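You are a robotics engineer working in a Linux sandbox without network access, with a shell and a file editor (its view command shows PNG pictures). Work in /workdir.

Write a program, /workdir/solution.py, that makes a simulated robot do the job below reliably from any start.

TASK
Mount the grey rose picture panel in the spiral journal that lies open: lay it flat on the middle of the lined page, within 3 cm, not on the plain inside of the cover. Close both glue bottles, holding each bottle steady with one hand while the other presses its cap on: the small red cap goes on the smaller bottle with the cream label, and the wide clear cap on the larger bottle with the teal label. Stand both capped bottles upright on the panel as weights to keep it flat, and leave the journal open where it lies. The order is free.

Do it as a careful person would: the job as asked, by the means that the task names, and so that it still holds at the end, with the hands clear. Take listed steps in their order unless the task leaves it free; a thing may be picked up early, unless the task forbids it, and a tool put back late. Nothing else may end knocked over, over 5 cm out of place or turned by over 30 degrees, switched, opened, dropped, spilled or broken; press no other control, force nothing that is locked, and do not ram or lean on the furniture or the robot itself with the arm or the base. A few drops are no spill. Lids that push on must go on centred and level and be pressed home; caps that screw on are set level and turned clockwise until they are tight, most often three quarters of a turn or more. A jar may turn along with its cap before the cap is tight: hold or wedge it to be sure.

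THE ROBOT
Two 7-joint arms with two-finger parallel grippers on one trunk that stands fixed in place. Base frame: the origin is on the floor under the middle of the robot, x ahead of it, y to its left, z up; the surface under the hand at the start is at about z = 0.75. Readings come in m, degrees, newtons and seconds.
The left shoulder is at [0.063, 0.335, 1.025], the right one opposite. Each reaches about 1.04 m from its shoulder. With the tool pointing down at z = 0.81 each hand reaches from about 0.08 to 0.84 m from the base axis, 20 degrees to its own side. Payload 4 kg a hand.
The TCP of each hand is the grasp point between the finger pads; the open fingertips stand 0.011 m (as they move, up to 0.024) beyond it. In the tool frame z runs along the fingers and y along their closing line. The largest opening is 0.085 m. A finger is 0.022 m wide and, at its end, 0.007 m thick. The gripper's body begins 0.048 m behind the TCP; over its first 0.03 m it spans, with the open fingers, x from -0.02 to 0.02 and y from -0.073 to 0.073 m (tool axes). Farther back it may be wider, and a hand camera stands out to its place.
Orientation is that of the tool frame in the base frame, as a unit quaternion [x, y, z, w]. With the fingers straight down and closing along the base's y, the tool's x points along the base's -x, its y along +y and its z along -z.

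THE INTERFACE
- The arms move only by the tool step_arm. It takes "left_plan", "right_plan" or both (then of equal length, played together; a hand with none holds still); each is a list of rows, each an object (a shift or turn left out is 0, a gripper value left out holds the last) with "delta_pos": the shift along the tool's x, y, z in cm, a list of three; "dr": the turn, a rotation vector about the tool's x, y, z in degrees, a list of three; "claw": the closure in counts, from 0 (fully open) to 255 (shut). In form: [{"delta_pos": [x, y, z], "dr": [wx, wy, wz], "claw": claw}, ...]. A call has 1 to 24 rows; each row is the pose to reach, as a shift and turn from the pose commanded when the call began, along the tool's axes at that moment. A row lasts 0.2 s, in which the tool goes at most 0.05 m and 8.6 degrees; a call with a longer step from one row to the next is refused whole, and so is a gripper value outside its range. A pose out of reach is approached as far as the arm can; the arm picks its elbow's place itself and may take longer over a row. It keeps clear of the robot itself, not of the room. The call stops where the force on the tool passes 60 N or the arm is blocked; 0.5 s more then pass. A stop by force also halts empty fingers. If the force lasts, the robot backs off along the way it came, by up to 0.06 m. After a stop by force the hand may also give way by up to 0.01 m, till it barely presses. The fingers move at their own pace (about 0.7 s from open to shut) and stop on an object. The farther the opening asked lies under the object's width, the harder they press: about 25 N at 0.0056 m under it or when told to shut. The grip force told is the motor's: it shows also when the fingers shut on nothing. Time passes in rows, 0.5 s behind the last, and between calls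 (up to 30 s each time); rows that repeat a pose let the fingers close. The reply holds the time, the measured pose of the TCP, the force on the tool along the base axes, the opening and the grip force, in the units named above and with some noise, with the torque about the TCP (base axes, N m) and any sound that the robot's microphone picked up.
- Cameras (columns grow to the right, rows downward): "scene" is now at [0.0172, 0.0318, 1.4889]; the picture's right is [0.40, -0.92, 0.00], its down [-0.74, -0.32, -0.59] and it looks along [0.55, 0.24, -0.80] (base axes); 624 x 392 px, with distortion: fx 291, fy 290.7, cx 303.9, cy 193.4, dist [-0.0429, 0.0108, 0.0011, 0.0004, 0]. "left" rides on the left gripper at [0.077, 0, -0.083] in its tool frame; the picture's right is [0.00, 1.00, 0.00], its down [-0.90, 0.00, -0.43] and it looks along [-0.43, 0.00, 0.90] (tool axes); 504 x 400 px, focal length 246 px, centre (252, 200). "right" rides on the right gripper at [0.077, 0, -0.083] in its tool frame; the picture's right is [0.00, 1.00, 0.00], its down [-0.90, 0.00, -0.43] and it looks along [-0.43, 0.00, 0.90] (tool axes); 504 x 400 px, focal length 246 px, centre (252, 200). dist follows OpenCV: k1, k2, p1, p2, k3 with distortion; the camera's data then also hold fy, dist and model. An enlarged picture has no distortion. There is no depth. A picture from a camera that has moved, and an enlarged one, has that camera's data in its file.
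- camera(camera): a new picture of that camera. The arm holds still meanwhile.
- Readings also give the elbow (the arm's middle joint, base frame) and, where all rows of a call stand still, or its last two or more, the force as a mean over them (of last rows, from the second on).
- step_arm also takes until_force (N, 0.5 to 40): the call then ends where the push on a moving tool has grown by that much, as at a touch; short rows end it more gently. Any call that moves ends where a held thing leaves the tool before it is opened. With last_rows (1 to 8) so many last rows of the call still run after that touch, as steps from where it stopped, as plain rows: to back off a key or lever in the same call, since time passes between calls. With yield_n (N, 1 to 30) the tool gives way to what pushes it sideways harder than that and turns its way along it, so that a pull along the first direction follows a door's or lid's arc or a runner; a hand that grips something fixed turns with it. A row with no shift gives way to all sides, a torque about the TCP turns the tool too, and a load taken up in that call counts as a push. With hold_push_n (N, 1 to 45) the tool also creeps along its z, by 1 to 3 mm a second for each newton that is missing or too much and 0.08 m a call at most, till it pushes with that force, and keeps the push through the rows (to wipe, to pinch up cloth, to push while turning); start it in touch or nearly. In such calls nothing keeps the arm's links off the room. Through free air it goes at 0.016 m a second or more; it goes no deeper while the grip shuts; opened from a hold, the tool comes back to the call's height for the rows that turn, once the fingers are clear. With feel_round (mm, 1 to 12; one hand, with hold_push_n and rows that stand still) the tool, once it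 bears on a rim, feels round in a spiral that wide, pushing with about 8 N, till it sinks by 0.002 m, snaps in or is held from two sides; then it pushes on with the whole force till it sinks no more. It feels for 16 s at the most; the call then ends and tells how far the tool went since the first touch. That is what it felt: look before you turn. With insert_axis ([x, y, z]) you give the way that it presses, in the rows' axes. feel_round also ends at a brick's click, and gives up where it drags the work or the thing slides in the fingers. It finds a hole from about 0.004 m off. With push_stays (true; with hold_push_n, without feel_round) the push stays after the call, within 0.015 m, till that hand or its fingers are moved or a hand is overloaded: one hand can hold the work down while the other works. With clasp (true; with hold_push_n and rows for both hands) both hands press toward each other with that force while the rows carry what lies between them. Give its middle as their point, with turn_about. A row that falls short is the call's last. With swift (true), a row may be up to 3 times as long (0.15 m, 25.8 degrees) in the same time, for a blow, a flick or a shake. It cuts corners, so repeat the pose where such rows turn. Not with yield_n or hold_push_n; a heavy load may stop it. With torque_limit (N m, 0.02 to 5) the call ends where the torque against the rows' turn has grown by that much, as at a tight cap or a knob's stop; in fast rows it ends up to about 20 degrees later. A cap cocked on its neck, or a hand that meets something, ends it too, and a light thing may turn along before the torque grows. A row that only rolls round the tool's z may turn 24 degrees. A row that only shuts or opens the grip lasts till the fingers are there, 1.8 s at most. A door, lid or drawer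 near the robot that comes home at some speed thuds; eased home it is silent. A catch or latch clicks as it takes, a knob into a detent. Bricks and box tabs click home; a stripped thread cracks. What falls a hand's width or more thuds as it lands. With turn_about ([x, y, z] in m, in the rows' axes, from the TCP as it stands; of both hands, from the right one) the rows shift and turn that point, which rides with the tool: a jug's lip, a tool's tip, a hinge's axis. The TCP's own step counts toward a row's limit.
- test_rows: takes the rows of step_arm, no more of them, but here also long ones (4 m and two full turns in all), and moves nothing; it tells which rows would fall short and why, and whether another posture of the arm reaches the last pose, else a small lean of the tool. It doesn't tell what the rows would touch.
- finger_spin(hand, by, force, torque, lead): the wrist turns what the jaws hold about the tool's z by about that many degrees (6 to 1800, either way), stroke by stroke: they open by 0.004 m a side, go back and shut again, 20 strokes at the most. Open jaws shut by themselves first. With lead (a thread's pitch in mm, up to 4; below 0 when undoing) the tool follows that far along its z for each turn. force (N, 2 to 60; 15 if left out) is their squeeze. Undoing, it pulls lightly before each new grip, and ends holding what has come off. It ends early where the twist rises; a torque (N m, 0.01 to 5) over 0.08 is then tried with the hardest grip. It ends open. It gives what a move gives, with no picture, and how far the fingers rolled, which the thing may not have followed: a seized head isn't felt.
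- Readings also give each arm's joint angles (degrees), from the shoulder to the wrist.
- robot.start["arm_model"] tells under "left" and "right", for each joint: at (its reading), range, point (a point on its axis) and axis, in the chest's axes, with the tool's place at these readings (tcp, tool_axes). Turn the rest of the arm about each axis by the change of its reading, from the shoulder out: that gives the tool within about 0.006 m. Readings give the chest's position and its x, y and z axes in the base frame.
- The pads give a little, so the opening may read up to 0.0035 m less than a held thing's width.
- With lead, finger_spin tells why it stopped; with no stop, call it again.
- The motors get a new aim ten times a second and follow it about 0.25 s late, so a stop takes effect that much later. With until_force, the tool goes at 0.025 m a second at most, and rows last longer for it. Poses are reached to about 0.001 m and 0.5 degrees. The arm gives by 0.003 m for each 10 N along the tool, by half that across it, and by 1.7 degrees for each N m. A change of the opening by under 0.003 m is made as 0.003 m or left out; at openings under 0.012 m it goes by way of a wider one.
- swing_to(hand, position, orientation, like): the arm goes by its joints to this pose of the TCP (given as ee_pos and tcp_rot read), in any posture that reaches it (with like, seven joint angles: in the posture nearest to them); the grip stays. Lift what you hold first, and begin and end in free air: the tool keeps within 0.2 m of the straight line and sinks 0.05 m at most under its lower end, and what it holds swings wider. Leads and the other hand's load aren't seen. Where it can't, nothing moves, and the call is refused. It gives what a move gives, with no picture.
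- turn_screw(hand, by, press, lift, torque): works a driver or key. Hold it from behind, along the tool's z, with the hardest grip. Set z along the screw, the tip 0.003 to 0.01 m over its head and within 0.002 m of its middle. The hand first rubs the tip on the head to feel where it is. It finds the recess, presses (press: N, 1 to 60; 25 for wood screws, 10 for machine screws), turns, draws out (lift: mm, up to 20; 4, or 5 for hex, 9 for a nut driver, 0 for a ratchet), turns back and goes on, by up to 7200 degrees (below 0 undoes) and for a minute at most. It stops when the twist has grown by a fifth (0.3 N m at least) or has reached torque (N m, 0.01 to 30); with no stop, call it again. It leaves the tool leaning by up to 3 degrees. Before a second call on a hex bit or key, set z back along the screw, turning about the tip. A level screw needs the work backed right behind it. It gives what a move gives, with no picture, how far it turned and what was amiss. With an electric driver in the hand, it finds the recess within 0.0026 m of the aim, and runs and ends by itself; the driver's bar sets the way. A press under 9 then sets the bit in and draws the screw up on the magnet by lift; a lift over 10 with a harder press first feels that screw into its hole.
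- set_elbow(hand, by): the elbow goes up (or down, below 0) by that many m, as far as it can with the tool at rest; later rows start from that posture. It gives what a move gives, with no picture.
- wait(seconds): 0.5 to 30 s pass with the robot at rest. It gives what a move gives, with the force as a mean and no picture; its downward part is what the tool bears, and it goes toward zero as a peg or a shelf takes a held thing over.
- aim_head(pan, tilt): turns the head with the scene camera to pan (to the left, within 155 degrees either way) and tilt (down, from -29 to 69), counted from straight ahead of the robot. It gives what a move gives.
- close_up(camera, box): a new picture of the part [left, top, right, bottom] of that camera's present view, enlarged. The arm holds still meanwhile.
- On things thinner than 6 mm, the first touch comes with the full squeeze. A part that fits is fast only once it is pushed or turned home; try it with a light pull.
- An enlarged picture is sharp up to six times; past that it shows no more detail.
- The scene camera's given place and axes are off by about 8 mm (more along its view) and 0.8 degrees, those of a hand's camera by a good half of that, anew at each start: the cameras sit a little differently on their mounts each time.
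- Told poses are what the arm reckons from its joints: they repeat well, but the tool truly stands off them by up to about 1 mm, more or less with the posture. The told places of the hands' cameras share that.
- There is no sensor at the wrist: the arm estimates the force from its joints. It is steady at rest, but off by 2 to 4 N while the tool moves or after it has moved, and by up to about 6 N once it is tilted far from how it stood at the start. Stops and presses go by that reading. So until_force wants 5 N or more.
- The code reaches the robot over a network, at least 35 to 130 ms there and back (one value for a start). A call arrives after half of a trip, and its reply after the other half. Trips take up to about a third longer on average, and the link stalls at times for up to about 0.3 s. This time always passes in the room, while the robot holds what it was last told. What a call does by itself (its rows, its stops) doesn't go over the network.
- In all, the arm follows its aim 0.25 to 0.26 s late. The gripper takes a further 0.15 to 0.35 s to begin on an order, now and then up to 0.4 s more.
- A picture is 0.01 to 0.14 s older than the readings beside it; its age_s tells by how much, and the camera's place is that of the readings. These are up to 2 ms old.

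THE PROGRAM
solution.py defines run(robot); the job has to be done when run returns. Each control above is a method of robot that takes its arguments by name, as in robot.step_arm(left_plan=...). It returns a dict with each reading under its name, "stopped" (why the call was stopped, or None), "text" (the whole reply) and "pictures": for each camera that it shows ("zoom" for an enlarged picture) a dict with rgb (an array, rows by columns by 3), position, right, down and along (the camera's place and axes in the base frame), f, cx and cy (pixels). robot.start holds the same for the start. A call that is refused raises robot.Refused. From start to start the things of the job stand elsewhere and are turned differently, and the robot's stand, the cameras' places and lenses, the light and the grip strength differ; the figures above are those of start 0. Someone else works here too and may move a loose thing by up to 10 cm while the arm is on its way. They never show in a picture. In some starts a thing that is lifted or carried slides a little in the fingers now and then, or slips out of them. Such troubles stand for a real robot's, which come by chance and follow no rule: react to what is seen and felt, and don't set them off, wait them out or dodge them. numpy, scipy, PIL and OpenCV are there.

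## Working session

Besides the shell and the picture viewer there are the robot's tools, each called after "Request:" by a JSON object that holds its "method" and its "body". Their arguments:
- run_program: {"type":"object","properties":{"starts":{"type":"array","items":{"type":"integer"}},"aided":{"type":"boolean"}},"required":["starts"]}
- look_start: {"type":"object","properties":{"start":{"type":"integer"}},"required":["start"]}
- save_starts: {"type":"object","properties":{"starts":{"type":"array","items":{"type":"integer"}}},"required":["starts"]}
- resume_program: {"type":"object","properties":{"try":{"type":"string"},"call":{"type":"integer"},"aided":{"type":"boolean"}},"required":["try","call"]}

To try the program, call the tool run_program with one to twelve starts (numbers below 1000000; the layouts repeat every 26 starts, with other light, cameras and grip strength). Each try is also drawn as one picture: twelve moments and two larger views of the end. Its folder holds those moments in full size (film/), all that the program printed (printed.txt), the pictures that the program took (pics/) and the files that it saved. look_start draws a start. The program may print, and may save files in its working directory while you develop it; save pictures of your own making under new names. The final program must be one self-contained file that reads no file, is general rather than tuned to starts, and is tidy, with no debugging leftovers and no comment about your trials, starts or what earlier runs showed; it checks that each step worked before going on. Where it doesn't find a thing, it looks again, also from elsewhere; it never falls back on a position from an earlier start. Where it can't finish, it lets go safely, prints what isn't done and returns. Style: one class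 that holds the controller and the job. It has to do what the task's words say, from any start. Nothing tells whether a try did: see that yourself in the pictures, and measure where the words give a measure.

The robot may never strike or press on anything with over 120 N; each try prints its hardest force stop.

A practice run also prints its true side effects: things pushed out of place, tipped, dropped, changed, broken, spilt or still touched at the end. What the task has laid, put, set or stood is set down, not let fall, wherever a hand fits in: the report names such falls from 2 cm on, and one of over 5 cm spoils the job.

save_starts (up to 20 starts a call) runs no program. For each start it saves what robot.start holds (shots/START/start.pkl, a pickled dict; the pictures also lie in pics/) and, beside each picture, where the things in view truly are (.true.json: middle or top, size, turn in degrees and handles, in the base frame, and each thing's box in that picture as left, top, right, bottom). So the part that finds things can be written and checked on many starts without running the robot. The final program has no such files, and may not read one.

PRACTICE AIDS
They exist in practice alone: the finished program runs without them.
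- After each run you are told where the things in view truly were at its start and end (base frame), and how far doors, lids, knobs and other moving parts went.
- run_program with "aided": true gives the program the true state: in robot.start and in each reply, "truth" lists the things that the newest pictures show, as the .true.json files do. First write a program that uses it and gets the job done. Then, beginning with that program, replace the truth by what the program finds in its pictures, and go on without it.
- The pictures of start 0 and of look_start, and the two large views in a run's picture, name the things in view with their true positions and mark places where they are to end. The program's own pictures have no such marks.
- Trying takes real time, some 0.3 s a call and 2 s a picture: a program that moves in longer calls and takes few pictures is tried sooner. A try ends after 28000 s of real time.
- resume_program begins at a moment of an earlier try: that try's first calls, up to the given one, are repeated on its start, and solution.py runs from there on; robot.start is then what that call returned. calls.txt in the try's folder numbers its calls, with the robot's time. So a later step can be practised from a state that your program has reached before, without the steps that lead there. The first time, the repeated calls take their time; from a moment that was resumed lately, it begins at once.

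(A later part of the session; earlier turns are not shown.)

```bash
cd /workdir; cat src/c_see.py
```

```text
    # ------------------------------------------------------------------ pictures

    def view(self, hand, picture):
        """A hand camera's picture with its true pose, and with the hand itself blanked out."""
        told = np.column_stack([picture['right'], picture['down'], picture['along']])
        turn = told @ CAMERA_AXES.T
        tool = (picture['position'] - turn @ CAMERA_AT, turn)
        eye, axes = self.chain(tool, self.mount.get(hand, (CAMERA_AT, CAMERA_AXES)))
        rgb = cv2.GaussianBlur(np.asarray(picture['rgb'], np.float32), (0, 0), 0.7)
        view = {'eye': eye, 'axes': axes, 'f': picture['f'], 'tool': tool, 'whole': rgb,
                'centre': np.array([picture['cx'], picture['cy']])}
        half = self.gap(hand) / 2
        tip = self.fingertip(2 * half) - 0.002
        hidden = np.zeros(rgb.shape[:2], np.uint8)
        parts = [list(product((0.0, 0.034), (-0.045, 0.045), (-0.037, -0.075)))]
        for side in (-1, 1):
            pad = (side * (half - 0.0005), side * (half + 0.012))
            parts.append(list(product((-0.012, 0.012), pad, (tip, tip - 0.04))))
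            parts.append(list(product((-0.015, 0.015), pad, (tip - 0.032,)))
                         + list(product((-0.02, 0.02), (side * 0.012, side * 0.078), (-0.062,)))
                         + list(product((-0.015, 0.015), (side * (0.05 + 0.6 * half),), (tip - 0.048,))))
        for part in parts:
            corners = self.project(view, tool[0] + np.array(part) @ turn.T)
            cv2.fillConvexPoly(hidden, cv2.convexHull(corners.astype(np.int32)), 1)
        view['rgb'] = np.where(hidden[..., None] > 0, np.float32(np.nan), rgb)
        return view

    def look(self, hand, at=None, size=None):
        """Takes a picture; with a point and a size, an enlarged one of that much around the point."""
        if at is None:
            return self.view(hand, self.call('camera', camera=hand)['pictures'][hand])
        f, centre, (height, width) = self.lens[hand]
        eye, axes = self.chain(self.pose(hand), self.mount[hand])
        middle = self.project({'eye': eye, 'axes': axes, 'f': f, 'centre': centre}, at)
        half = np.clip(size / 2 * f / np.linalg.norm(at - eye), 36, height / 2)
        half = half * np.array([width / height, 1])
        middle = np.clip(middle, half, [width, height] - half)
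        box = [int(v) for v in (*(middle - half), *(middle + half))]
        return self.view(hand, self.call('close_up', camera=hand, box=box)['pictures']['zoom'])

    @staticmethod
    def project(view, points):
        seen = (np.asarray(points) - view['eye']) @ view['axes']
        return view['centre'] + view['f'] * seen[..., :2] / np.maximum(seen[..., 2:], 1e-3)

    def probe(self, view, points):
        """The colours that a view shows at points in space; NaN where it shows nothing."""
        pixels = (self.project(view, points) - 0.5).astype(np.float32).reshape(-1, 2)
        padded = np.resize(np.clip(pixels, -9, 9999), (len(pixels) // 1024 + 1, 1024, 2))
        colours = cv2.remap(view['rgb'], padded, None, cv2.INTER_LINEAR,
                            borderMode=cv2.BORDER_CONSTANT, borderValue=(np.nan,) * 3)
        return colours.reshape(-1, 3)[:len(pixels)].reshape(np.shape(points))

    @staticmethod
    def grid(xs, ys, z):
        return np.stack(np.broadcast_arrays(xs[:, None], ys[None, :], z), -1)

    @staticmethod
    def mean(values, axis=None, least=1, empty=0.0):
        """Mean of the values that were seen, or `empty` where there are fewer than `least`."""
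        count = np.isfinite(values).sum(axis)
        return np.where(count >= least, np.nansum(values, axis) / np.maximum(count, 1), empty)

    @staticmethod
    def tone(colours, kind):
        """One number for each colour, high for that kind of colour."""
        r, g, b = np.moveaxis(colours, -1, 0)
        if kind == 'pale':
            return b
        if kind == 'light':
            return g
        if kind == 'red':
            return np.maximum(r - g - np.abs(g - b), 0)
        if kind == 'redness':
            return 255 * np.maximum(r - g - np.abs(g - b), 0) / (r + 20)
        if kind == 'teal':
            return (np.minimum(g, b) - r) / (g + 20)
        if kind == 'green':
            return (g - np.maximum(r, b)) / (g + 20)
        wood = (g > 0.48 * r) & (g < 0.82 * r) & (b < 0.72 * g) & (r > 25)
        return np.where(np.isnan(r), np.nan, wood)

    def contrast(self, view, inner, outer, kind):
        a, b = (self.tone(self.probe(view, points), kind) for points in (inner, outer))
        return (a - b) / (a + b + 20)

    # ------------------------------------------------------------------ shapes and their fit

    def outline(self, name, eye, spacing=0.0015):
        """Points and outward normals of a round thing's outline from an eye, in its own frame."""
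        heights, radii = self.profile(name)
        facing = np.arctan2(eye[1], eye[0])
        points, tangents = [], []

        def ring(height, radius, angle):
            return np.stack(np.broadcast_arrays(radius * np.cos(angle), radius * np.sin(angle), height), -1)

        for height, radius in zip(heights, radii):
            angles = facing + np.linspace(0, 2 * np.pi, 2 * int(np.pi * radius / spacing) + 4, endpoint=False)
            points.append(ring(height, radius, angles))
            tangents.append(ring(0.0, 1.0, angles + np.pi / 2))
        for h0, h1, r0, r1 in zip(heights, heights[1:], radii, radii[1:]):
            slope = (r1 - r0) / (h1 - h0)
            cosine = (r0 + slope * (eye[2] - h0)) / max(np.hypot(*eye[:2]), 1e-6)
            along = np.arange(h0 + spacing / 2, h1, spacing)
            for side in (-1, 1) if abs(cosine) < 1 else ():
                angle = facing + side * np.arccos(cosine)
                points.append(ring(along, r0 + slope * (along - h0), angle))
                tangents.append(ring(np.ones_like(along), slope, angle))
        points = np.vstack(points)
        rays = self.unit(points - eye)
        normals = self.unit(np.cross(np.vstack(tangents), rays))
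        normals *= np.sign(np.sum(normals * (points - [0, 0, 1] * points), 1) + 1e-12)[:, None]
        depth = np.linspace(-1, 1, 161)[:, None] * heights[-1]
        beside = (points + 0.0003 * normals)[:, None] + depth * rays[:, None]
        covered = np.hypot(beside[..., 0], beside[..., 1]) < np.interp(beside[..., 2], heights, radii, 0, 0)
        return points[~covered.any(1)], normals[~covered.any(1)]

    @staticmethod
    def frame_edges(half, sides=range(4), share=0.85):
        """Points and outward normals along sides (+x, +y, -x, -y) of a flat rectangle."""
        points, normals = [], []
        for side in sides:
            normal = np.roll([1.0, 0.0], side % 2) * (1 if side < 2 else -1)
            for t in np.linspace(-share, share, 20):
                points.append([*((normal + t * normal[::-1]) * half), 0.0])
                normals.append([*normal, 0.0])
        return np.array(points), np.array(normals)

    def fit(self, views, edges, pose, spread, kind, reaches, noise=1.0):
        """Moves a pose until the edges of its shape lie on edges in the pictures.

        edges(eye) gives points and normals in the shape's frame; the tone falls along the normals.
        spread is the doubt in the shift and the turn. Returns the pose and the share of edges met.
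        """
        spread = np.maximum(spread, 1e-7)

        def placed(x):
            return pose[0] + x[:3], Rotation.from_rotvec(x[3:]).as_matrix() @ pose[1]

        def misses(x):
            origin, turn = placed(x)
            return np.concatenate([np.sum((self.project(view, origin + local @ turn.T) - found) * across, 1)
                                   for view, local, found, across in targets])

        x = np.zeros(6)
        for reach in reaches:
            origin, turn = placed(x)
            steps = np.linspace(-reach, reach, 25)
            targets, shown = [], 0
            for view in views:
                local, normals = edges(turn.T @ (view['eye'] - origin))
                lines = origin + (local[:, None] + steps[:, None] * normals[:, None]) @ turn.T
                tones = self.tone(self.probe(view, lines), kind)
                seen = np.isfinite(tones).all(1)
                if not seen.any():
                    continue
                local, lines, tones = local[seen], lines[seen], tones[seen]
                fall = np.maximum(-np.gradient(cv2.blur(tones, (3, 1)), axis=1), 0)
                peak = np.argmax(fall * (1 - 0.6 * (steps / reach) ** 2), 1)
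                rows = np.arange(len(peak))
                weight = np.maximum(fall - 0.5 * fall[rows, peak, None], 0) + 1e-9
                weight *= np.abs(np.arange(25) - peak[:, None]) <= 5
                pixels = self.project(view, lines)
                found = np.sum(weight[..., None] * pixels, 1) / weight.sum(1)[:, None]
                before, after = tones[rows, np.maximum(peak - 6, 0)], tones[rows, np.minimum(peak + 6, 24)]
                real = (before - after) / (before + after + 20) > 0.03
                span = pixels[:, -1] - pixels[:, 0]
                tolerance = noise * max(0.7, 0.0003 * view['f'] / np.linalg.norm(view['eye'] - origin))
                targets.append((view, local[real], found[real], self.unit(span)[real] / tolerance))
                shown += len(local)
            if sum(len(target[1]) for target in targets) < 12:
                return pose, 0.0
            x = least_squares(lambda v: np.r_[misses(v), v / spread], x, x_scale=spread, loss='soft_l1').x
        return placed(x), np.sum(np.abs(misses(x)) < 1.5) / shown

    def fit_round(self, views, name, pose, spread, reaches):
        kind = 'red' if name == 'red cap' else 'pale'
        spacing = self.profile(name)[0][-1] / 50
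        return self.fit(views, lambda eye: self.outline(name, eye, spacing), pose, np.array(spread), kind, reaches)

    def calibrate(self, hand, picture):
        """Finds how a camera sits on its mount from the grey sides of the open finger pads."""
        view = self.view(hand, picture)
        view['rgb'] = view['whole']
        self.lens[hand] = (view['f'], view['centre'], view['rgb'].shape[:2])
        corners = np.array([[0.0444, -0.0268], [0.0443, 0.0079], [0.0496, 0.0079], [0.0497, -0.0268]])
        borders = [(0, 1, 0.06, 0.94, 16, (-1, 0)), (3, 2, 0.06, 0.7, 12, (1, 0)), (0, 3, 0.2, 0.8, 8, (0, -1))]
        points, normals, groups = [], [], []
        for side, (group, (a, b, first, last, count, normal)) in product((-1, 1), enumerate(borders)):
            for t in np.linspace(first, last, count):
                y, z = corners[a] + t * (corners[b] - corners[a])
                points.append([0.011, side * y, z] - CAMERA_AT)
                normals.append([0, side * normal[0], normal[1]])
                groups.append(group)
        points, normals, groups, turn = np.array(points), np.array(normals, float), np.array(groups), view['tool'][1]
        shifts = np.array(list(product(np.arange(-0.018, 0.0181, 0.0012), repeat=3)))
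        spots = view['eye'] + (shifts[:, None] + points[::2]) @ turn.T
        step = 0.0012 * normals[::2] @ turn.T
        contrast = np.clip(self.contrast(view, spots - step, spots + step, 'light'), -0.15, 0.25)
        best = shifts[np.argmax(sum(self.mean(contrast[:, groups[::2] == k], 1) for k in range(3)))]
        (origin, fitted), share = self.fit([view], lambda eye: (points, normals), (view['eye'] + turn @ best, turn),
                                           np.repeat([0.004, 0.004], 3), 'light', (0.002, 0.0012, 0.0012))
        if share > 0.6:
            self.mount[hand] = (CAMERA_AT + fitted.T @ (view['eye'] - origin), fitted.T @ turn @ CAMERA_AXES)
        return share > 0.6

    # ------------------------------------------------------------------ finding things

    def area(self, step, z, near=None, within=0.14):
        """A grid over the desk's part that the arms reach, or around a point."""
        low, high = (self.desk, (1.0, 0.56)) if near is None else (near[:2] - within, near[:2] + within)
        return self.grid(np.arange(low[0], high[0], step), np.arange(low[1], high[1], step), z)

    @staticmethod
    def peaks(spots, scores, count, apart):
        """The best spots, each some way from the better ones."""
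        scores, chosen = np.array(scores, float), []
        while len(chosen) < count and len(scores) and scores.max() > 0:
            chosen.append(int(np.argmax(scores)))
            scores[np.linalg.norm(spots - spots[chosen[-1]], axis=1) < apart] = 0
        return chosen

    def outline_score(self, views, name, feet, width):
        """How well a pale round thing that stood at each of the feet would stand out in the views."""
        scores = np.full((len(views), len(feet)), np.nan)
        cells = np.unique(np.floor(feet / 0.05), axis=0, return_inverse=True)[1].ravel()
        for (k, view), cell in product(enumerate(views), np.unique(cells)):
            here = feet[cells == cell]
            if np.isnan(self.probe(view, here + 0.01 * UP)).all():
                continue
            points, normals = self.outline(name, view['eye'] - here.mean(0), 0.005)
            spots = here[:, None] + points
            contrast = self.contrast(view, spots - width * normals, spots + width * normals, 'pale')
            scores[k, cells == cell] = self.mean(np.clip(contrast, -0.1, 0.25) * 4, 1, 0.6 * len(points), np.nan)
        return np.nansum(scores, 0) / np.maximum(np.isfinite(scores).sum(0), min(len(views), 1.6))

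    def shows(self, views, points, kind):
        """Mean tone at points over the views, each view's paleness counted in units of its wood's red."""
        return self.mean(np.array([self.tone(self.probe(view, points), kind) / (self.exposure(view) if kind in (
            'pale', 'light', 'red') else 1) for view in views]), 0, empty=np.nan)

    def exposure(self, view):
        if 'exposure' not in view:
            colours = view['rgb'][::4, ::4].reshape(-1, 3)
            wood = colours[self.tone(colours, 'wood') == 1]
            view['exposure'] = np.clip(np.median(wood[:, 0]), 55, 140) if len(wood) > 200 else 95.0
        return view['exposure']

    def find_bottle(self, views, name, near, least):
        """The pose of an upright bottle, told from other things by its outline and its label."""
        top = self.profile(name)[0][-1]
        feet = self.area(0.003, TABLE, near).reshape(-1, 3)
        for share in (0.55, 0.78):
            feet = feet[self.shows(views, feet + share * top * UP, 'pale') > 0.45]
        if not len(feet):
            return None
        scores = self.outline_score(views, name, feet, 0.003)
        best, best_score = None, 0.0
        for k in self.peaks(feet, scores, 4, 0.025):
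            pose, share = self.fit_round(views, name, (feet[k], np.eye(3)), [0.01, 0.01, 0, 0, 0, 0],
                                         (0.005, 0.003))
            label, shoulder = (self.teal_share(views, name, pose, band) for band in ((0.11, 0.35), (0.6, 0.78)))
            self.note(name, feet[k], scores[k], share, label, shoulder)
            if (label > 0.25) == (name == 'tacky bottle') and shoulder < 0.25 and share * scores[k] > best_score:
                best, best_score = pose, share * scores[k]
        return best if best_score > least else None

    def find_on_journal(self, views, name):
        """The pose of a capped bottle that stands on the journal, where only its coloured part stands out."""
        kind, least, bottom, top, radius = MARK[name]
        feet = self.area(0.002, PAGE + 0.001, self.page[0] + PAGE_HALF[1] * self.page[1][:, 1], 0.18)
        feet = feet[self.off_journal(feet) < 0]
        inside = list(product((-0.7, 0, 0.7), np.linspace(bottom + 0.003, top - 0.003, 4)))
        outside = [*product((-1, 1), (bottom, top)), (0, bottom - 0.006), (0, top + 0.006)]
        scores = []
        for view in views:
            facing = self.unit((view['eye'] - feet) * [1, 1, 0])
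            across = np.cross(UP, facing)
            points = [radius * (side * across + np.sqrt(1 - side ** 2) * facing) + z * UP for side, z in inside]
            points += [(radius + 0.004) * side * across + radius * (not side) * facing + z * UP for side, z in outside]
            tones = self.tone(self.probe(view, feet + np.array(points)), kind)
            steep = self.unit(view['eye'] - feet)[:, 2] > np.cos(np.radians(14))
            coloured = np.where(np.isnan(tones) | steep, np.nan, tones > least)
            scores.append(coloured[:len(inside)].mean(0) - 0.5 * coloured[len(inside):].mean(0))
        scores = np.nansum(scores, 0) / np.maximum(np.isfinite(scores).sum(0), min(len(views), 1.4))
        self.note('on journal', name, scores.max())
        return (feet[scores >= scores.max() - 0.03].mean(0), np.eye(3)) if scores.max() > 0.22 else None

    def teal_share(self, views, name, pose, band):
        """How much of a bottle looks teal, where it faces the cameras, between two shares of its height."""
        heights, radii = self.profile(name)
        levels = np.linspace(*band, 8)[:, None] * PROFILES[name][-1][0] / 1000
        radius, tones = np.interp(levels, heights, radii), []
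        for view in views:
            toward = pose[1].T @ (view['eye'] - pose[0])
            angles = np.arctan2(toward[1], toward[0]) + np.radians(np.arange(-50, 51, 10))
            wall = np.stack(np.broadcast_arrays(radius * np.cos(angles), radius * np.sin(angles), levels), -1)
            tones.append(self.tone(self.probe(view, pose[0] + wall @ pose[1].T), 'teal'))
        return float(self.mean(np.where(np.isnan(tones), np.nan, np.array(tones) > 0.04)))

    def find_clear_cap(self, views, near=None):
        """The pose of the clear cap where it stands on its mouth."""
        feet = self.area(0.002, TABLE, near).reshape(-1, 3)
        pale = self.shows(views, feet + 0.016 * UP, 'pale')
        feet = feet[(pale > 0.45) & (pale < 1.7) & (np.linalg.norm(feet - SHOULDER['left'], axis=1) < 0.93)]
        around = [self.unit(np.array([x, y, 0.0])) for x, y in product((-1, 0, 1), repeat=2) if x or y]
        wood = self.shows(views, feet[:, None] + 0.034 * np.array(around), 'wood')
        feet = feet[self.mean(wood, 1) > 0.3]
        if not len(feet):
            return None
        scores = self.outline_score(views, 'clear cap', feet, 0.002)
        best, best_score = None, 0.0
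        for k in self.peaks(feet, scores, 4, 0.015):
            pose, share = self.fit_round(views, 'clear cap', (feet[k], np.eye(3)), [0.01, 0.01, 0, 0, 0, 0],
                                         (0.004, 0.0025))
            self.note('clear', feet[k], scores[k], share)
            if share * scores[k] > best_score:
                best, best_score = pose, share * scores[k]
        return best if best_score > 0.35 else None

    def find_red_cap(self, views, near=None):
        """The pose of the red cap's mouth, its z toward the tip, where it lies on its side."""
        heights, radii = self.profile('red cap')
        step = 0.001
        spots = self.area(step, TABLE + 0.008, near)
        best, best_score = None, 0.0
        for view in views:
            colours = self.probe(view, spots)
            red = np.nan_to_num(self.tone(colours, 'red') / (colours[..., 0] + 20)) > 0.36
            _, labels, stats, _ = cv2.connectedComponentsWithStats(red.astype(np.uint8))
            for label in np.flatnonzero(np.abs(stats[:, cv2.CC_STAT_AREA] * step ** 2 - 4.7e-4) < 3.3e-4):
                blob = spots[labels == label]
                middle = blob.mean(0)
                _, sizes, axes = np.linalg.svd(blob - middle, full_matrices=False)
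                if not 0.005 < sizes[0] / np.sqrt(len(blob)) < 0.0125:
                    continue
                for way in (axes[0], -axes[0]):
                    axis = self.unit(way - 0.1 * UP)
                    guess = (middle - 0.45 * heights[-1] * way + 0.001 * UP, self.along(axis))
                    pose, share = self.fit_round([view], 'red cap', guess, [0.01, 0.01, 0, 0, 0, 0.3],
                                                 (0.004, 0.002, 0.0015))
                    score = share * view['f'] / np.linalg.norm(view['eye'] - middle) / 1000
                    self.note('red', middle, way, len(blob), share, score)
                    if share > 0.6 and score > best_score:
                        best, best_score = pose, score
        return best

    def find_panel(self, views, near=None, level=TABLE):
        """The panel's pose, x along its length: a white band round a darker field with a pink rose."""
        spots = self.area(0.003, level + 0.001, near)
        rose = cv2.blur(np.nan_to_num(self.shows(views, spots, 'red')), (7, 7))
        pale = cv2.blur(np.nan_to_num(self.shows(views, spots, 'pale')), (7, 7))
        centres = spots[(rose > 0.12) & (pale > 0.5)]
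        band, normals = self.frame_edges((0.054, 0.0435))
        band, normals = band[::2], normals[::2]
        best, best_score = None, 0.3
        for yaw in np.arange(0, 180, 4) if len(centres) else ():
            turn = self.turned(UP, yaw)
            white = centres[:, None] + band @ turn.T
            contrast = self.mean(np.array([self.contrast(view, white, white - 0.012 * normals @ turn.T, 'light')
                                           for view in views]), 0, empty=np.nan)
            sides = self.mean(np.clip(contrast, -0.1, 0.3).reshape(len(centres), 4, -1) / 0.3, 2, 3)
            scores = np.sort(sides, 1)[:, :3].mean(1)
            if scores.max() > best_score:
                best, best_score = (centres[np.argmax(scores)], turn), scores.max()
        if best is None:
            return None
        inner, inward = self.frame_edges((0.051, 0.0405))
        outer, outward = self.frame_edges((0.06, 0.051), (1, 3))
        edges = (np.vstack([inner, outer]), np.vstack([-inward, outward])) if level == TABLE else (inner, -inward)
        pose, share = self.fit(views, lambda eye: edges, best, np.array([0.01, 0.01, 0, 0, 0, 0.1]), 'light',
                               (0.005, 0.003), noise=2.0)
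        self.note('panel', best[0], best_score, share)
        return pose if share > 0.6 else None

    def find_page(self, views):
        """The lined page's pose: that half of the open journal's white oblong which shows ruling."""
        step = 0.006
        spots = self.area(step, PAGE, np.array([0.5, 0.1]), 0.6)
        white = np.clip(np.nan_to_num(self.shows(views, spots, 'pale')), 0, 1.2).astype(np.float32)
        offsets = self.grid(*[np.arange(-35, 36) * step] * 2, 0.0)
        best, best_score = None, 0.5
        for yaw in range(0, 180, 3):
            turn = self.turned(UP, yaw)
            outside = np.max(np.abs(offsets @ turn)[..., :2] - [PAGE_HALF[0], 2 * PAGE_HALF[1]], -1)
            inner, rim = outside < 0, (outside >= 0) & (outside < 0.02)
            scores = cv2.filter2D(white, -1, inner / inner.sum() - rim / rim.sum(), borderType=cv2.BORDER_CONSTANT)
            if scores.max() > best_score:
                best, best_score = (spots[np.unravel_index(np.argmax(scores), scores.shape)], turn), scores.max()
        if best is None:
            return None
        halves = [self.chain(best, ([0, -side * PAGE_HALF[1], 0], np.diag([side, side, 1]))) for side in (1, -1)]
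        ruling = [max(self.ruling(view, half) for view in views) for half in halves]
        edges = self.frame_edges(PAGE_HALF, (0, 2, 3))
        pose, share = self.fit(views, lambda eye: edges, halves[np.argmax(ruling)],
                               np.array([0.02, 0.02, 0, 0, 0, 0.1]), 'pale', (0.016, 0.008, 0.004), noise=2.0)
        self.note('page', best_score, ruling, share)
        return pose if share > 0.5 else None

    def ruling(self, view, page):
        """How strongly a half of the journal shows fine lines that run toward the spiral."""
        local = self.grid(np.arange(-0.07, 0.07, 0.0004), np.arange(-0.045, 0.045, 0.002), 0.0)
        shade = self.mean(self.tone(self.probe(view, page[0] + local @ page[1].T), 'pale'), 1, empty=np.nan)
        shade = shade[np.isfinite(shade)].astype(np.float32)[None]
        return float(np.median(np.abs(shade - cv2.blur(shade, (25, 1))))) if shade.size > 200 else 0.0

    def find_edge(self, views, start, way, length):
        """How far from a point on the desk its edge lies that way: the first long, straight change of colour."""
        across = np.arange(0, 0.5, 0.001)
        along = np.linspace(-length / 2, length / 2, 60)
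        lines = start + across[:, None, None] * way + along[:, None] * np.cross(UP, way)
        change = []
        for view in views:
            colours = np.log(self.probe(view, lines) + 10)
            change.append(np.linalg.norm(colours[6:] - colours[:-6], axis=2))
        change = self.mean(np.array(change), 0, empty=np.nan)
        change = np.where(np.isfinite(change).sum(1) > 30, np.nanpercentile(
            np.where(np.isfinite(change).any(1)[:, None], change, 0), 35, axis=1), 0)
        first = np.flatnonzero(change > max(0.12, 3 * np.median(change[:100])))
        self.note('edge', np.median(change[:100]), change[first[0]:first[0] + 12].max() if len(first) else change.max())
        if not len(first):
            return None
        weight = change[first[0]:first[0] + 12]
        weight = np.maximum(weight - 0.6 * weight.max(), 0)
        return float(np.average(across[first[0] + 3:][:len(weight)], weights=weight))

    def find_lamp(self, views):
        """The middle of the desk lamp's round green foot."""
        step = 0.005
        spots = self.area(step, TABLE + 0.01, np.array([0.6, 0.0]), 0.6)
        green = (np.nan_to_num(self.shows(views, spots, 'green')) > 0.03).astype(np.float32)
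        disc = cv2.getStructuringElement(cv2.MORPH_ELLIPSE, (2 * round(0.085 / step) + 1,) * 2)
        scores = cv2.filter2D(green, -1, disc / disc.sum(), borderType=cv2.BORDER_CONSTANT)
        self.note('lamp', scores.max())
        return spots[np.unravel_index(np.argmax(scores), scores.shape)] if scores.max() > 0.3 else None

    def map_desk(self, views):
        """Notes for each cell of the desk how far it is from anything that is not bare wood."""
        spots = self.area(0.004, TABLE)
        wood = np.nan_to_num(self.shows(views, spots, 'wood')) > 0.3
        wood[0], wood[:, 0] = False, False
        wood = cv2.morphologyEx(wood.astype(np.uint8), cv2.MORPH_OPEN, np.ones((2, 2), np.uint8))
        self.bare = cv2.distanceTransform(wood, cv2.DIST_L2, 5) * 0.004
```

```bash
cd /workdir; sed -n 205,305p src/d_job.py; cat dev/mk.py dev/ed.py dev/cp.py; cat dev/ev.py; cat dev/lg.sh; ls dev runs | head -150
```

```text
        """Whether the right hand has the reach and the room to set a bottle down and draw back."""
        poses = [self.backed(self.holding(name, foot, bearing), by) for by in (0, 0.05, 0.1)]
        return all(self.in_reach('right', pose) for pose in poses) and self.apart(
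            self.placed(self.hand_balls(0.055), poses), self.obstacles('right', (name,))).min() > room

    def make_room(self, balls, but=None):
        """Sets aside any bottle that stands where a hand or its load has to go."""
        for name in CAP_OF:
            if name == but or name not in self.things or self.on_panel(name):
                continue
            if self.apart(self.placed(self.thing_balls(name), [self.things[name]]), balls)[0] > 0.012:
                continue
            self.note('park', name)
            self.grip_bottle(name)
            for foot, bearing in product(self.free_spots(name, self.page[0][:2] + [0.27, -0.22]), (60, 40, 80, 20)):
                clear = self.apart(self.placed(self.thing_balls(name), [(foot, np.eye(3))]), balls)[0] > 0.04
                if clear and self.can_hold(name, foot, bearing, 0.02):
                    break
            else:
                raise Trouble(f'no place to set the {name} aside')
            self.carry_bottle(foot, bearing)

    # ------------------------------------------------------------------ the panel

    def panel_frame(self):
        """The panel's pose with its y to the robot's left, and its half width that way."""
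        centre, turn = self.things['panel']
        quarters = round((90 - self.bearing(turn[:, 1])) / 90)
        return (centre, turn @ self.turned(UP, 90 * quarters)), PANEL_HALF[1 - quarters % 2]

    def panel_off_page(self):
        return self.page[0] - self.things['panel'][0]

    def push_poses(self):
        """Where two fingertips start and end a push that leaves the panel's side over the desk's right edge."""
        (centre, turn), half = self.panel_frame()
        y = self.desk[1] + half - 0.037
        drift = 0.33 * abs(centre[1] - y)
        x = np.clip(self.desk[0] + 0.14, centre[0] - drift, centre[0] + drift)
        height = TABLE + self.fingertip(0.066)
        first = centre + (half + 0.02) * turn[:, 1]
        return ((np.r_[first[:2], height], self.tool(self.bearing(-turn[:, 1]))),
                (np.array([x, y + half + 0.011, height]), self.tool(-90)))

    def push_panel(self):
        hand = 'right'
        for _ in range(3):
            self.make_room(self.swept(hand, self.path(self.push_poses()), 0.066,
                                      ('panel', (np.array([0.064, 0, 0.017]), self.turned(UP, 90)))))
            if self.pose(hand)[1][2, 2] > -0.5:
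                self.go_home(hand)
            self.set_gap(hand, 0.066)
            self.travel(hand, self.raised(self.push_poses()[0], 0.17))
            if self.look_again(hand, 'panel') < 0.015:
                break
        first, last = self.push_poses()
        self.travel(hand, self.raised(first, 0.012))
        self.touch(hand, 0.012, 5)
        level = self.pose(hand)[0][2]
        self.call('step_arm', right_plan=[{}] * 3, hold_push_n=8)
        self.move(hand, (np.r_[last[0][:2], level], last[1]), 0.015, hold_push_n=8)
        self.things['panel'] = (last[0] * [1, 1, 0] + [0, -0.064, TABLE + 0.001], self.things['panel'][1])
        origin, turn = self.pose(hand)
        self.move(hand, (origin + [0, 0.006, 0.02], turn), 0.01)
        self.move(hand, (origin + [0, 0.02, 0.2], turn))
        self.look_again(hand, 'panel')

    def overhang(self):
        (centre, _), half = self.panel_frame()
        return self.desk[1] - (centre[1] - half)

    def panel_grasp(self):
        """Fingers level with the desk's top, one over and one under the overhanging side."""
        (centre, turn), half = self.panel_frame()
        pinch = np.r_[(centre - (half - 0.02) * turn[:, 1])[:2], TABLE + 0.0005]
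        for skew in range(2, 26, 4):
            grasp = self.backed((pinch, self.tool(self.bearing(turn[:, 1]) - skew, 90, 90)), self.fingertip(0))
            if self.in_reach('right', grasp) and self.in_reach('right', self.backed(grasp, 0.05)):
                return grasp
        raise Trouble('the panel is out of reach at the edge')

    def laying_pose(self, in_hand, half):
        """The tool's pose when the panel slopes down to the page with its far side in place."""
        slope = self.page[1] @ self.turned([1, 0, 0], -35)
        far = self.page[0] + half * self.page[1][:, 1] + 0.0025 * UP
        return self.chain((far - half * slope[:, 1], slope), self.inverse(in_hand))

    def lay_panel(self):
        hand, toward = 'right', self.page[1][:, 1]
        laying = (self.page[0] - 0.085 * toward + 0.03 * UP, self.tool(self.bearing(toward), 55, 90))
        beside = [(laying[0] - 0.02 * self.page[1][:, 0] * side, laying[1]) for side in (-1, 1)]
        self.make_room(self.swept(hand, beside, 0.017))
        for _ in range(3):
            if 0.026 < self.overhang() and abs(self.bearing(self.panel_frame()[0][1][:, 0])) < 12:
                break
            self.push_panel()
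            self.note('overhang', self.overhang())
        else:
            raise Trouble('the panel did not come to overhang the edge')
        self.checkpoint('pushed')
        grasp, (frame, half) = self.panel_grasp(), self.panel_frame()
"""mk.py dev [resume TRY TAG [code]] | final"""
import sys,re,pickle,base64,glob,zlib
src=''.join(open(f'/workdir/src/{f}.py').read() for f in ('a_head','b_geo','c_see','d_job'))
HOOKS=r'''

import pickle, base64, zlib, traceback
np.set_printoptions(precision=3, suppress=True, linewidth=200)
KEYS = ('mount', 'things', 'held', 'capped', 'page', 'desk', 'bare', 'lamp')
class Stop(BaseException): pass
class Dev(JournalJob):
    calls = 0; log = None; STOP = %(stop)r; truth = {}
    def say(self, *a):
        if Dev.log is None: Dev.log = open('log.txt', 'w')
        print('[%%d t%%.0f]' %% (self.calls, self.state['time']), *a, file=Dev.log, flush=True)
    def note(self, *a):
        self.say(*[v if isinstance(v, (str, type(None))) else np.round(v, 3) for v in a])
    def call(self, control, **kw):
        r = JournalJob.call(self, control, **kw); self.calls += 1
        for t in r.get('truth') or []: self.truth[t['name']] = t
        extra = [l for l in r['text'].split('\n') if not l.startswith(('time', 'left_', 'right_', 'chest', 'head pan', 'left joints', 'right joints', 'truth'))]
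        if control in ('step_arm', 'swing_to'):
            for h in SIDE:
                if h + '_plan' in kw or kw.get('hand') == h:
                    self.say('  ', control[:5], h, np.array(r[h + '_ee_pos']), 'q', np.round(r[h + '_joint angles']).astype(int), 'F', r[h + '_ft_force'], 'gap', r[h + '_finger_gap'], self.slid(h, r), ' | '.join(extra)[:300])
        return r
    def slid(self, h, r):
        N = {'panel': 'rose picture panel', 'tacky bottle': 'tacky glue bottle', 'paper bottle': 'paper glue bottle', 'clear cap': 'clear glue cap', 'red cap': 'red nozzle cap'}
        if h not in self.held: return ''
        n = self.held[h][0]; t = [t for t in r.get('truth') or [] if t['name'] == N.get(n)]
        if not t: return 'H'
        p = self.in_hand(h); c = p[0] + p[1][:, 2] * (0 if n == 'panel' else PROFILES[n][-1][0] / 2000)
        return 'H%%s/%%s' %% (np.round(1000 * (np.array(t[0]['centre']) - c)).astype(int), t[0].get('tilt'))
    def checkpoint(self, tag, views=None):
        self.say('== checkpoint', tag)
        d = {k: getattr(self, k) for k in self.__dict__ if k not in ('robot', 'calls', 'state')}
        d['state'] = {k: v for k, v in self.state.items() if k != 'pictures'}
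        pack = None if views is None else [{k: (v.astype(np.float16) if k == 'rgb' else v) for k, v in w.items() if k != 'whole'} for w in views]
        open('cp_%%03d_%%s.pkl' %% (self.calls, tag), 'wb').write(zlib.compress(pickle.dumps({'job': d, 'views': pack, 'truth': dict(self.truth)}), 1))
    def debug_trouble(self):
        self.say(traceback.format_exc()[-700:])
        self.checkpoint('trouble')
        if self.STOP: raise Stop
def run(robot):
    job = Dev(robot)
    try:
%(body)s
    except Stop: print('stopped for debugging')
    print('calls', job.calls, 'time', job.state['time'])
'''
if sys.argv[1]=='final':
    src=re.sub(r'(?m)^ *self\.(note|checkpoint|debug_trouble)\(.*\)\n','',src)
else:
    body='        job.run()'
    if len(sys.argv)>2:
        f=glob.glob(f'/workdir/runs/{sys.argv[2]}/cp_{sys.argv[3]}*.pkl')[0]
        d=pickle.loads(zlib.decompress(open(f,'rb').read()))['job']; d.pop('state'); n=int(f.split('cp_')[1][:3])
        blob=base64.b64encode(zlib.compress(pickle.dumps(d))).decode()
        code=sys.argv[4] if len(sys.argv)>4 else ''
        body=f"        job.__dict__.update(pickle.loads(zlib.decompress(base64.b64decode({blob!r})))); job.calls = {n}; Dev.prepare = lambda s: None\n"
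        if code: body+=f"        try: {code}\n        except Trouble as e: print('Trouble', e); job.debug_trouble(); job.let_go()\n"
        body+="        job.run()"
        print('resume at call',n)
    src+=HOOKS%dict(stop=sys.argv[1]=='stop',body=body)
open('/workdir/solution.py','w').write(src); compile(src,'s','exec'); print(len(src.splitlines()),'lines')
class Ed:
    def __init__(s,f): s.p=f'/workdir/src/{f}.py' if '/' not in f else f; s.t=open(s.p).read()
    def __enter__(s): return s
    def __exit__(s,k,*a):
        if k is None: open(s.p,'w').write(s.t)
    def r(s,a,b):
        assert s.t.count(a)==1,(s.t.count(a),a); s.t=s.t.replace(a,b)
    def fn(s,name,new):
        """replace a whole method"""
        import re
        m=re.search(r'(?m)^(    @staticmethod\n)?    def '+name+r'\(.*\n(?:(?:     .*)?\n)*',s.t); assert m,name
        s.t=s.t[:m.start()]+(new.rstrip('\n')+'\n\n' if new else '')+s.t[m.end():]
import sys; sys.path.insert(0,'dev')
from off import *
import zlib,glob,vis
def load(run,n):
    m=build(('a_head','b_geo','c_see','d_job'))
    class J(m.JournalJob):
        verbose=True
        def note(s,*a):
            if s.verbose: print('    ',*[np.round(v,3) if not isinstance(v,(str,type(None))) else v for v in a])
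        def checkpoint(s,*a): pass
    d=pickle.loads(zlib.decompress(open(glob.glob(f'runs/{run}/cp_{n:03d}*.pkl')[0],'rb').read()))
    j=J(types.SimpleNamespace(start=d['job']['state'])); j.__dict__.update(d['job'])
    V=[dict(v,rgb=v['rgb'].astype(np.float32)) for v in d['views'] or []]
    return m,j,V,d['truth']
def pic(j,run,name,hand): return j.view(hand,vis.load(f'runs/{run}/pics/{name}'))
def draw(j,v,items,scale=2,crop=None):
    im=np.nan_to_num(v.get('whole',v['rgb']),nan=0).clip(0,255).astype(np.uint8)[...,::-1]
    im=cv2.resize(im,None,fx=scale,fy=scale,interpolation=cv2.INTER_CUBIC); allp=[]
    for (name,pose,col) in items:
        p=name if not isinstance(name,str) else j.outline(name,pose[1].T@(v['eye']-pose[0]),0.001)[0]
        for u in j.project(v,pose[0]+p@pose[1].T)*scale: cv2.circle(im,(int(u[0]),int(u[1])),1,col,-1); allp.append(u)
    if crop:
        c=np.mean(allp,0).astype(int); x=int(np.clip(c[0]-crop//2,0,im.shape[1]-crop)); y=int(np.clip(c[1]-crop//2,0,im.shape[0]-crop)); im=im[y:y+crop,x:x+crop]
    return im
"""ev.py TRY... : events of a dev run"""
import sys,re,glob
for pat in sys.argv[1:]:
  for d in sorted(glob.glob('runs/'+pat+'*')):
    L=open(d+'/log.txt').read().split('\n'); out=[]; last={}
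    for l in L:
        m=re.match(r'\[(\d+) t(\d+)\] (.*)',l)
        if not m:
            if 'Trouble:' in l or 'Refused' in l: out.append('!!'+re.sub(r'.*(Trouble|Refused):','',l)[:70])
            continue
        n,s=m.group(1),re.sub(r' +',' ',m.group(3)).replace('[ ','[').strip()
        h=re.search(r'(left|right) .* H\[ *(-?\d+) +(-?\d+) +(-?\d+)\]/(\w+)',s)
        if h:
            v=[int(x) for x in h.group(2,3,4)]; p=last.get(h.group(1),[0,0,0])
            if max(abs(a-b) for a,b in zip(v,p))>3: out.append(f'{n}:H{v}/{h.group(5)}'.replace(' ',''))
            last[h.group(1)]=v
        if s.startswith('grip'): last={}; out.append(f"{n}:{s.split()[1]}")
        if s.startswith('again'):
            v=[float(x) for x in re.findall(r'-?[\d.]+(?:e-?\d+)?',s)]
            if max(map(abs,v[:3]))>5 or v[-1]<0.5: out.append(f'{n}:{s}')
        if s.startswith(('park','no snap','overhang','moved','lying','fail')): out.append(f'{n}:{s}')
        if s.startswith('sight'):
            v=[float(x) for x in re.findall(r'-?[\d.]+(?:e-?\d+)?',s)]
            if min(v)<0.55: out.append(f'{n}:{s}')
        if 'heard' in s: out.append(f"{n}:<{re.search(r'heard: ([a-z, ]+)',s).group(1).strip()}>")
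        if s.startswith('press'): out.append('P')
        if 'fall short' in s: out.append(f'{n}:short')
    print(d[5:],' '.join(out),'||',open(d+'/printed.txt').read().strip().split('\n')[-2:])
#!/bin/bash
# lg.sh TRY [from] [to]  : compact log
sed -E 's/ +/ /g; s/\[ /[/g; s/ \]/]/g; s/stopped in row ([0-9]+) \([a-z]+ hand\)/SIR\1/; s/; the commanded pose (is now the measured one|now lies.*)//; s/step_ //; s/the force on the tool changed by as much as was asked/touch/' /workdir/runs/$1/log.txt | awk -v a=${2:-0} -v b=${3:-9999} '{n=substr($1,2)+0} /^\[/{k=(n>=a&&n<=b)} k' | cut -c1-${4:-230}
dev:
base0.py
base1.py
cal1.py
cal2.py
cal3.py
cp.py
ed.py
ev.py
f1.py
lay.py
lg.sh
m1.py
m2.py
mk.py
mock.py
montage.py
off.py
s1.py
summ.py
t1.py
t2.py
t3.py
t_ik.py
t_map.py
t_see.py
vis.py
why.py

runs:
003_start0
004_start0
005_start0
006_start0
007_start0
008_start0
009_start0
009_start1
009_start10
009_start11
009_start2
009_start3
009_start4
009_start5
009_start6
009_start7
009_start8
009_start9
010_start0
010_start1
010_start5
011_start0
011_start5
012_start0
013_start0
014_start0
015_start0
016_start0
017_start0
018_start1
018_start2
018_start3
018_start4
019_start1
019_start10
019_start11
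019_start5
019_start6
019_start7
019_start8
019_start9
```

View /workdir/start0/pics/000_scene.png

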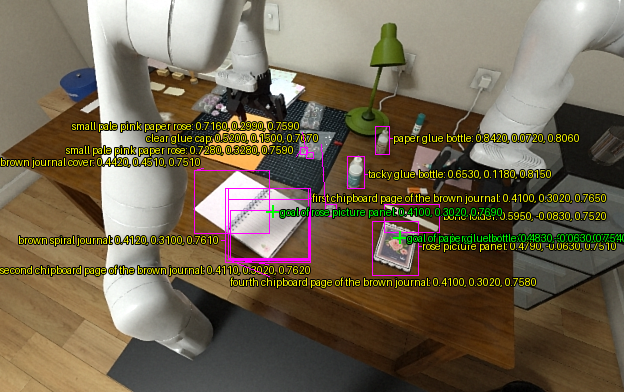

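```bash
cd /workdir; ls runs/019_start10 | head -30; dev/lg.sh 019_start10 0 40 200 | head -90; grep -i "panel" runs/019_start10/printed.txt | head; ls shots | head -50; cat dev/lay.py
```

```text
calls.txt
cp_014_survey.pkl
cp_016_step.pkl
cp_030_pushed.pkl
cp_030_trouble.pkl
cp_042_survey.pkl
cp_044_pushed.pkl
cp_044_step.pkl
cp_044_trouble.pkl
cp_053_survey.pkl
cp_055_pushed.pkl
cp_055_step.pkl
cp_055_trouble.pkl
cp_064_survey.pkl
cp_066_pushed.pkl
cp_066_step.pkl
cp_066_trouble.pkl
cp_075_survey.pkl
cp_077_pushed.pkl
cp_077_step.pkl
cp_077_trouble.pkl
cp_086_survey.pkl
cp_088_pushed.pkl
cp_088_step.pkl
cp_088_trouble.pkl
cp_097_survey.pkl
cp_099_pushed.pkl
cp_099_step.pkl
cp_099_trouble.pkl
cp_108_survey.pkl
[1 t3] left [0.495 0.225 1.023] q [60 39 84 88 -39 88 50] F [1.6, 0.5, -0.5] gap 0.0851 
[1 t3] right [0.485 -0.245 1.017] q [44 22 48 91 -17 74 46] F [0.0, -0.3, 0.3] gap 0.0851 
[2 t4] left [0.46 0.4 1.08] q [43 34 92 87 -34 94 47] F [0.1, -1.0, 0.9] gap 0.0851 
[3 t6] right [0.46 -0.4 1.081] q [33 18 61 87 -16 84 28] F [1.0, -0.6, 0.2] gap 0.0851 
[4 t11] swing left [0.46 0.401 1.08] q [-11 13 -2 85 0 82 10] F [1.0, -0.5, -0.7] gap 0.0851 
[5 t14] swing right [0.46 -0.4 1.08] q [-11 13 -1 85 0 82 10] F [0.5, -0.3, 0.2] gap 0.0851 
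[6 t16] left [0.379 0.22 1.089] q [7 4 -13 95 1 81 -20] F [0.7, 0.9, 1.1] gap 0.0851 
[6 t16] right [0.379 -0.22 1.089] q [8 4 -12 94 1 82 -20] F [1.7, -1.2, -0.6] gap 0.0851 
[9 t18] left [0.48 0.22 1.09] q [7 5 -12 96 8 62 -22] F [-0.2, 0.5, -0.6] gap 0.0851 
[9 t18] right [0.48 -0.22 1.09] q [8 5 -12 96 8 62 -22] F [0.5, -1.0, 0.8] gap 0.0851 
[12 t19] left [0.6 0.221 1.09] q [8 13 -10 93 16 45 -25] F [1.1, 1.9, -1.3] gap 0.0851 
[12 t19] right [0.601 -0.22 1.089] q [9 13 -9 93 16 45 -26] F [-0.1, -1.2, -0.3] gap 0.0851 
[14 t19] == checkpoint survey
[14 t19] edge 0.101 0.708
[14 t19] edge 0.097 0.699
[14 t19] lamp 0.994
[14 t19] page 0.765 [1.898 1.603] 0.932
[14 t19] tacky bottle [0.797 0.028 0.75] 0.892 0.944 0.869 0.0
[14 t19] tacky bottle [0.656 0.214 0.75] 0.555 0.55 0.326 0.176
[14 t19] tacky bottle [0.671 0.184 0.75] 0.48 0.446 0.006 0.0
[14 t19] tacky bottle [0.74 -0.182 0.75] 0.438 0.333 0.0 0.152
[14 t19] paper bottle [0.626 -0.041 0.75] 0.917 0.928 0.0 0.0
[14 t19] paper bottle [0.929 -0.131 0.75] 0.754 0.556 0.028 0.881
[14 t19] paper bottle [0.653 0.217 0.75] 0.593 0.571 0.27 0.045
[14 t19] paper bottle [0.788 0.028 0.75] 0.551 0.622 0.886 0.0
[14 t19] clear [0.47 0.048 0.75] 0.999 1.0
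[14 t19] clear [0.656 -0.204 0.75] 0.716 0.606
[14 t19] clear [0.532 -0.254 0.75] 0.673 0.638
[14 t19] clear [0.542 -0.2 0.75] 0.537 0.439
[14 t19] red [0.763 0.125 0.758] [-0.223 0.975 -0.] 465 0.975 0.47
[14 t19] red [0.763 0.125 0.758] [0.223 -0.975 0.] 465 1.0 0.482
[14 t19] red [0.762 0.123 0.758] [-0.082 0.997 0.] 509 1.0 0.406
[14 t19] red [0.762 0.123 0.758] [0.082 -0.997 -0.] 509 1.0 0.406
[14 t19] red [0.763 0.124 0.758] [-0.221 0.975 -0.] 476 0.97 0.493
[14 t19] red [0.763 0.124 0.758] [0.221 -0.975 0.] 476 1.0 0.508
[14 t19] red [0.762 0.124 0.758] [0.094 -0.996 0.] 475 1.0 0.423
[14 t19] red [0.762 0.124 0.758] [-0.094 0.996 -0.] 475 1.0 0.423
[14 t19] panel [0.446 -0.107 0.751] 0.774 1.0
[15 t19] red [0.762 0.125 0.758] [-0.195 0.981 -0.] 348 0.366 1.031
[15 t19] red [0.762 0.125 0.758] [0.195 -0.981 0.] 348 0.947 2.664
[16 t36] left [0.459 0.399 1.081] q [-13 13 -4 85 1 82 9] F [0.1, -0.5, 0.1] gap 0.0851 
[16 t36] right [0.459 -0.401 1.079] q [-14 13 -4 86 1 81 10] F [0.6, -0.4, 0.5] gap 0.0851 
[16 t36] survey [0.393 0.345 0.766] tacky bottle [0.796 0.028 0.75] paper bottle [0.625 -0.041 0.75] clear cap [0.469 0.048 0.75] red cap [0.76 0.136 0.759] panel [0.446 -0.106 0.751]
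[16 t36] == checkpoint step
[17 t37] right [0.46 -0.4 1.079] q [-13 13 -4 85 1 81 10] F [0.8, -1.0, -0.2] gap 0.0665 
[18 t37] way right 3
[19 t40] right [0.447 -0.034 0.948] q [53 30 24 87 -12 66 -117] F [1.5, -1.0, -1.2] gap 0.0665 
[20 t41] right [0.447 -0.033 0.938] q [52 30 24 88 -13 64 -116] F [-0.3, -1.1, -0.2] gap 0.0665 
[21 t41] panel [0.447 -0.102 0.751] 0.754 1.0
[22 t41] way right 2
[23 t43] right [0.447 -0.029 0.78] q [50 44 19 98 -20 42 -111] F [1.7, -0.7, -0.3] gap 0.0665 
[24 t45] right [0.447 -0.029 0.767] q [49 45 18 98 -21 40 -110] F [-0.1, 0.3, 1.6] gap 0.0665 SIR6: touch
[25 t46] right [0.447 -0.029 0.767] q [49 45 18 98 -21 40 -110] F [-1.2, -0.9, 8.2] gap 0.0667 
[26 t50] right [0.386 -0.322 0.767] q [8 33 10 130 -19 18 -72] F [1.3, 2.2, 7.6] gap 0.0665 
[27 t52] right [0.369 -0.396 0.767] q [-6 33 9 131 -16 17 -62] F [0.2, 2.7, 6.5] gap 0.066 
[28 t53] right [0.369 -0.391 0.784] q [-3 30 11 131 -15 21 -63] F [0.2, -1.0, -0.7] gap 0.0655 
[29 t55] right [0.369 -0.375 0.968] q [9 6 20 116 -2 58 -79] F [0.9, 0.1, 0.8] gap 0.0655 
[30 t55] panel [0.428 -0.456 0.751] 0.777 1.0
[30 t55] overhang 0.033
[30 t55] == checkpoint pushed
[30 t55] ceback (most recent call last):
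 File "solution.py", line 167, in attempt
 yield
 File "solution.py", line 1394, in run
 self.next_step()
 ~~~~~~~~~~~~~~^^
 File "solution.py", line 1341, in next_step
 return self.place_panel()
 ~~~~~~~~~~~~~~~~^^
 File "solution.py", line 1180, in place_panel
 return self.lay_panel()
 ~~~~~~~~~~~~~~^^
 File "solution.py", line 1136, in lay_panel
 grasp, (frame, half) = self.panel_grasp(), self.panel_frame()
 ~~~~~~~~~~~~~~~~^^
 File "solution.py", line 1115, in panel_grasp
 raise Trouble('the panel is out of reach at the edge')
<run_path>.Trouble: the panel is out of reach at the edge

[30 t55] == checkpoint trouble
[31 t55] way right 2
[32 t58] right [0.46 -0.401 1.08] q [-2 13 11 86 -3 82 13] F [0.5, -1.6, -0.7] gap 0.0655 
[33 t59] right [0.46 -0.401 1.079] q [-2 13 11 85 -3 82 13] F [0.4, -1.0, -0.3] gap 0.0851 
[34 t61] left [0.379 0.22 1.091] q [5 4 -15 94 2 82 -21] F [0.6, 0.7, 1.5] gap 0.0851 
[34 t61] right [0.379 -0.22 1.089] q [18 4 -1 95 0 82 -19] F [1.5, -1.0, 0.3] gap 0.0851 
[37 t62] left [0.481 0.22 1.089] q [5 6 -14 96 8 62 -22] F [-1.0, 0.8, -0.1] gap 0.0851 
[37 t62] right [0.481 -0.22 1.091] q [18 5 -1 96 7 63 -21] F [1.8, -0.8, 0.5] gap 0.0851 
[40 t63] left [0.599 0.219 1.09] q [7 13 -12 93 17 45 -26] F [0.3, 1.7, -1.5] gap 0.0851 
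[40 t63] right [0.6 -0.219 1.089] q [17 12 1 93 12 44 -22] F [0.3, -0.8, 2.1] gap 0.0851 
Trouble: the panel is out of reach at the edge
Trouble: the panel is out of reach at the edge
Trouble: the panel is out of reach at the edge
Trouble: the panel is out of reach at the edge
Trouble: the panel is out of reach at the edge
Trouble: the panel is out of reach at the edge
Trouble: the panel is out of reach at the edge
Trouble: the panel is out of reach at the edge
Trouble: the panel is out of reach at the edge
Trouble: the panel is out of reach at the edge
0
1
10
11
12
13
14
15
16
17
18
19
2
20
21
22
23
24
25
26
27
28
29
3
30
31
32
33
34
35
36
37
38
39
4
5
6
7
8
9
import json,glob,numpy as np
def layout(s):
    T={}
    for f in glob.glob(f'shots/{s}/pics/*.true.json'):
        for t in json.load(open(f))['things']: T[t['name']]=t
    return T
if __name__=='__main__':
  for s in range(27):
    T=layout(s); c=lambda n:np.array(T[n]['centre'][:2]) if n in T else np.array([np.nan]*2)
    off=c('first chipboard page of the brown journal')-[0.41,0.302]
    if np.isnan(off[0]): off=c('brown spiral journal')-[0.412,0.31]
    f=lambda v:'(%.3f,%6.3f)'%tuple(v)
    print('%2d off(%5.2f,%5.2f)'%(s,*off),'panel',f(c('rose picture panel')),T.get('rose picture panel',{}).get('yaw'),'tacky',f(c('tacky glue bottle')),'paper',f(c('paper glue bottle')),'clear',f(c('clear glue cap')))
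```

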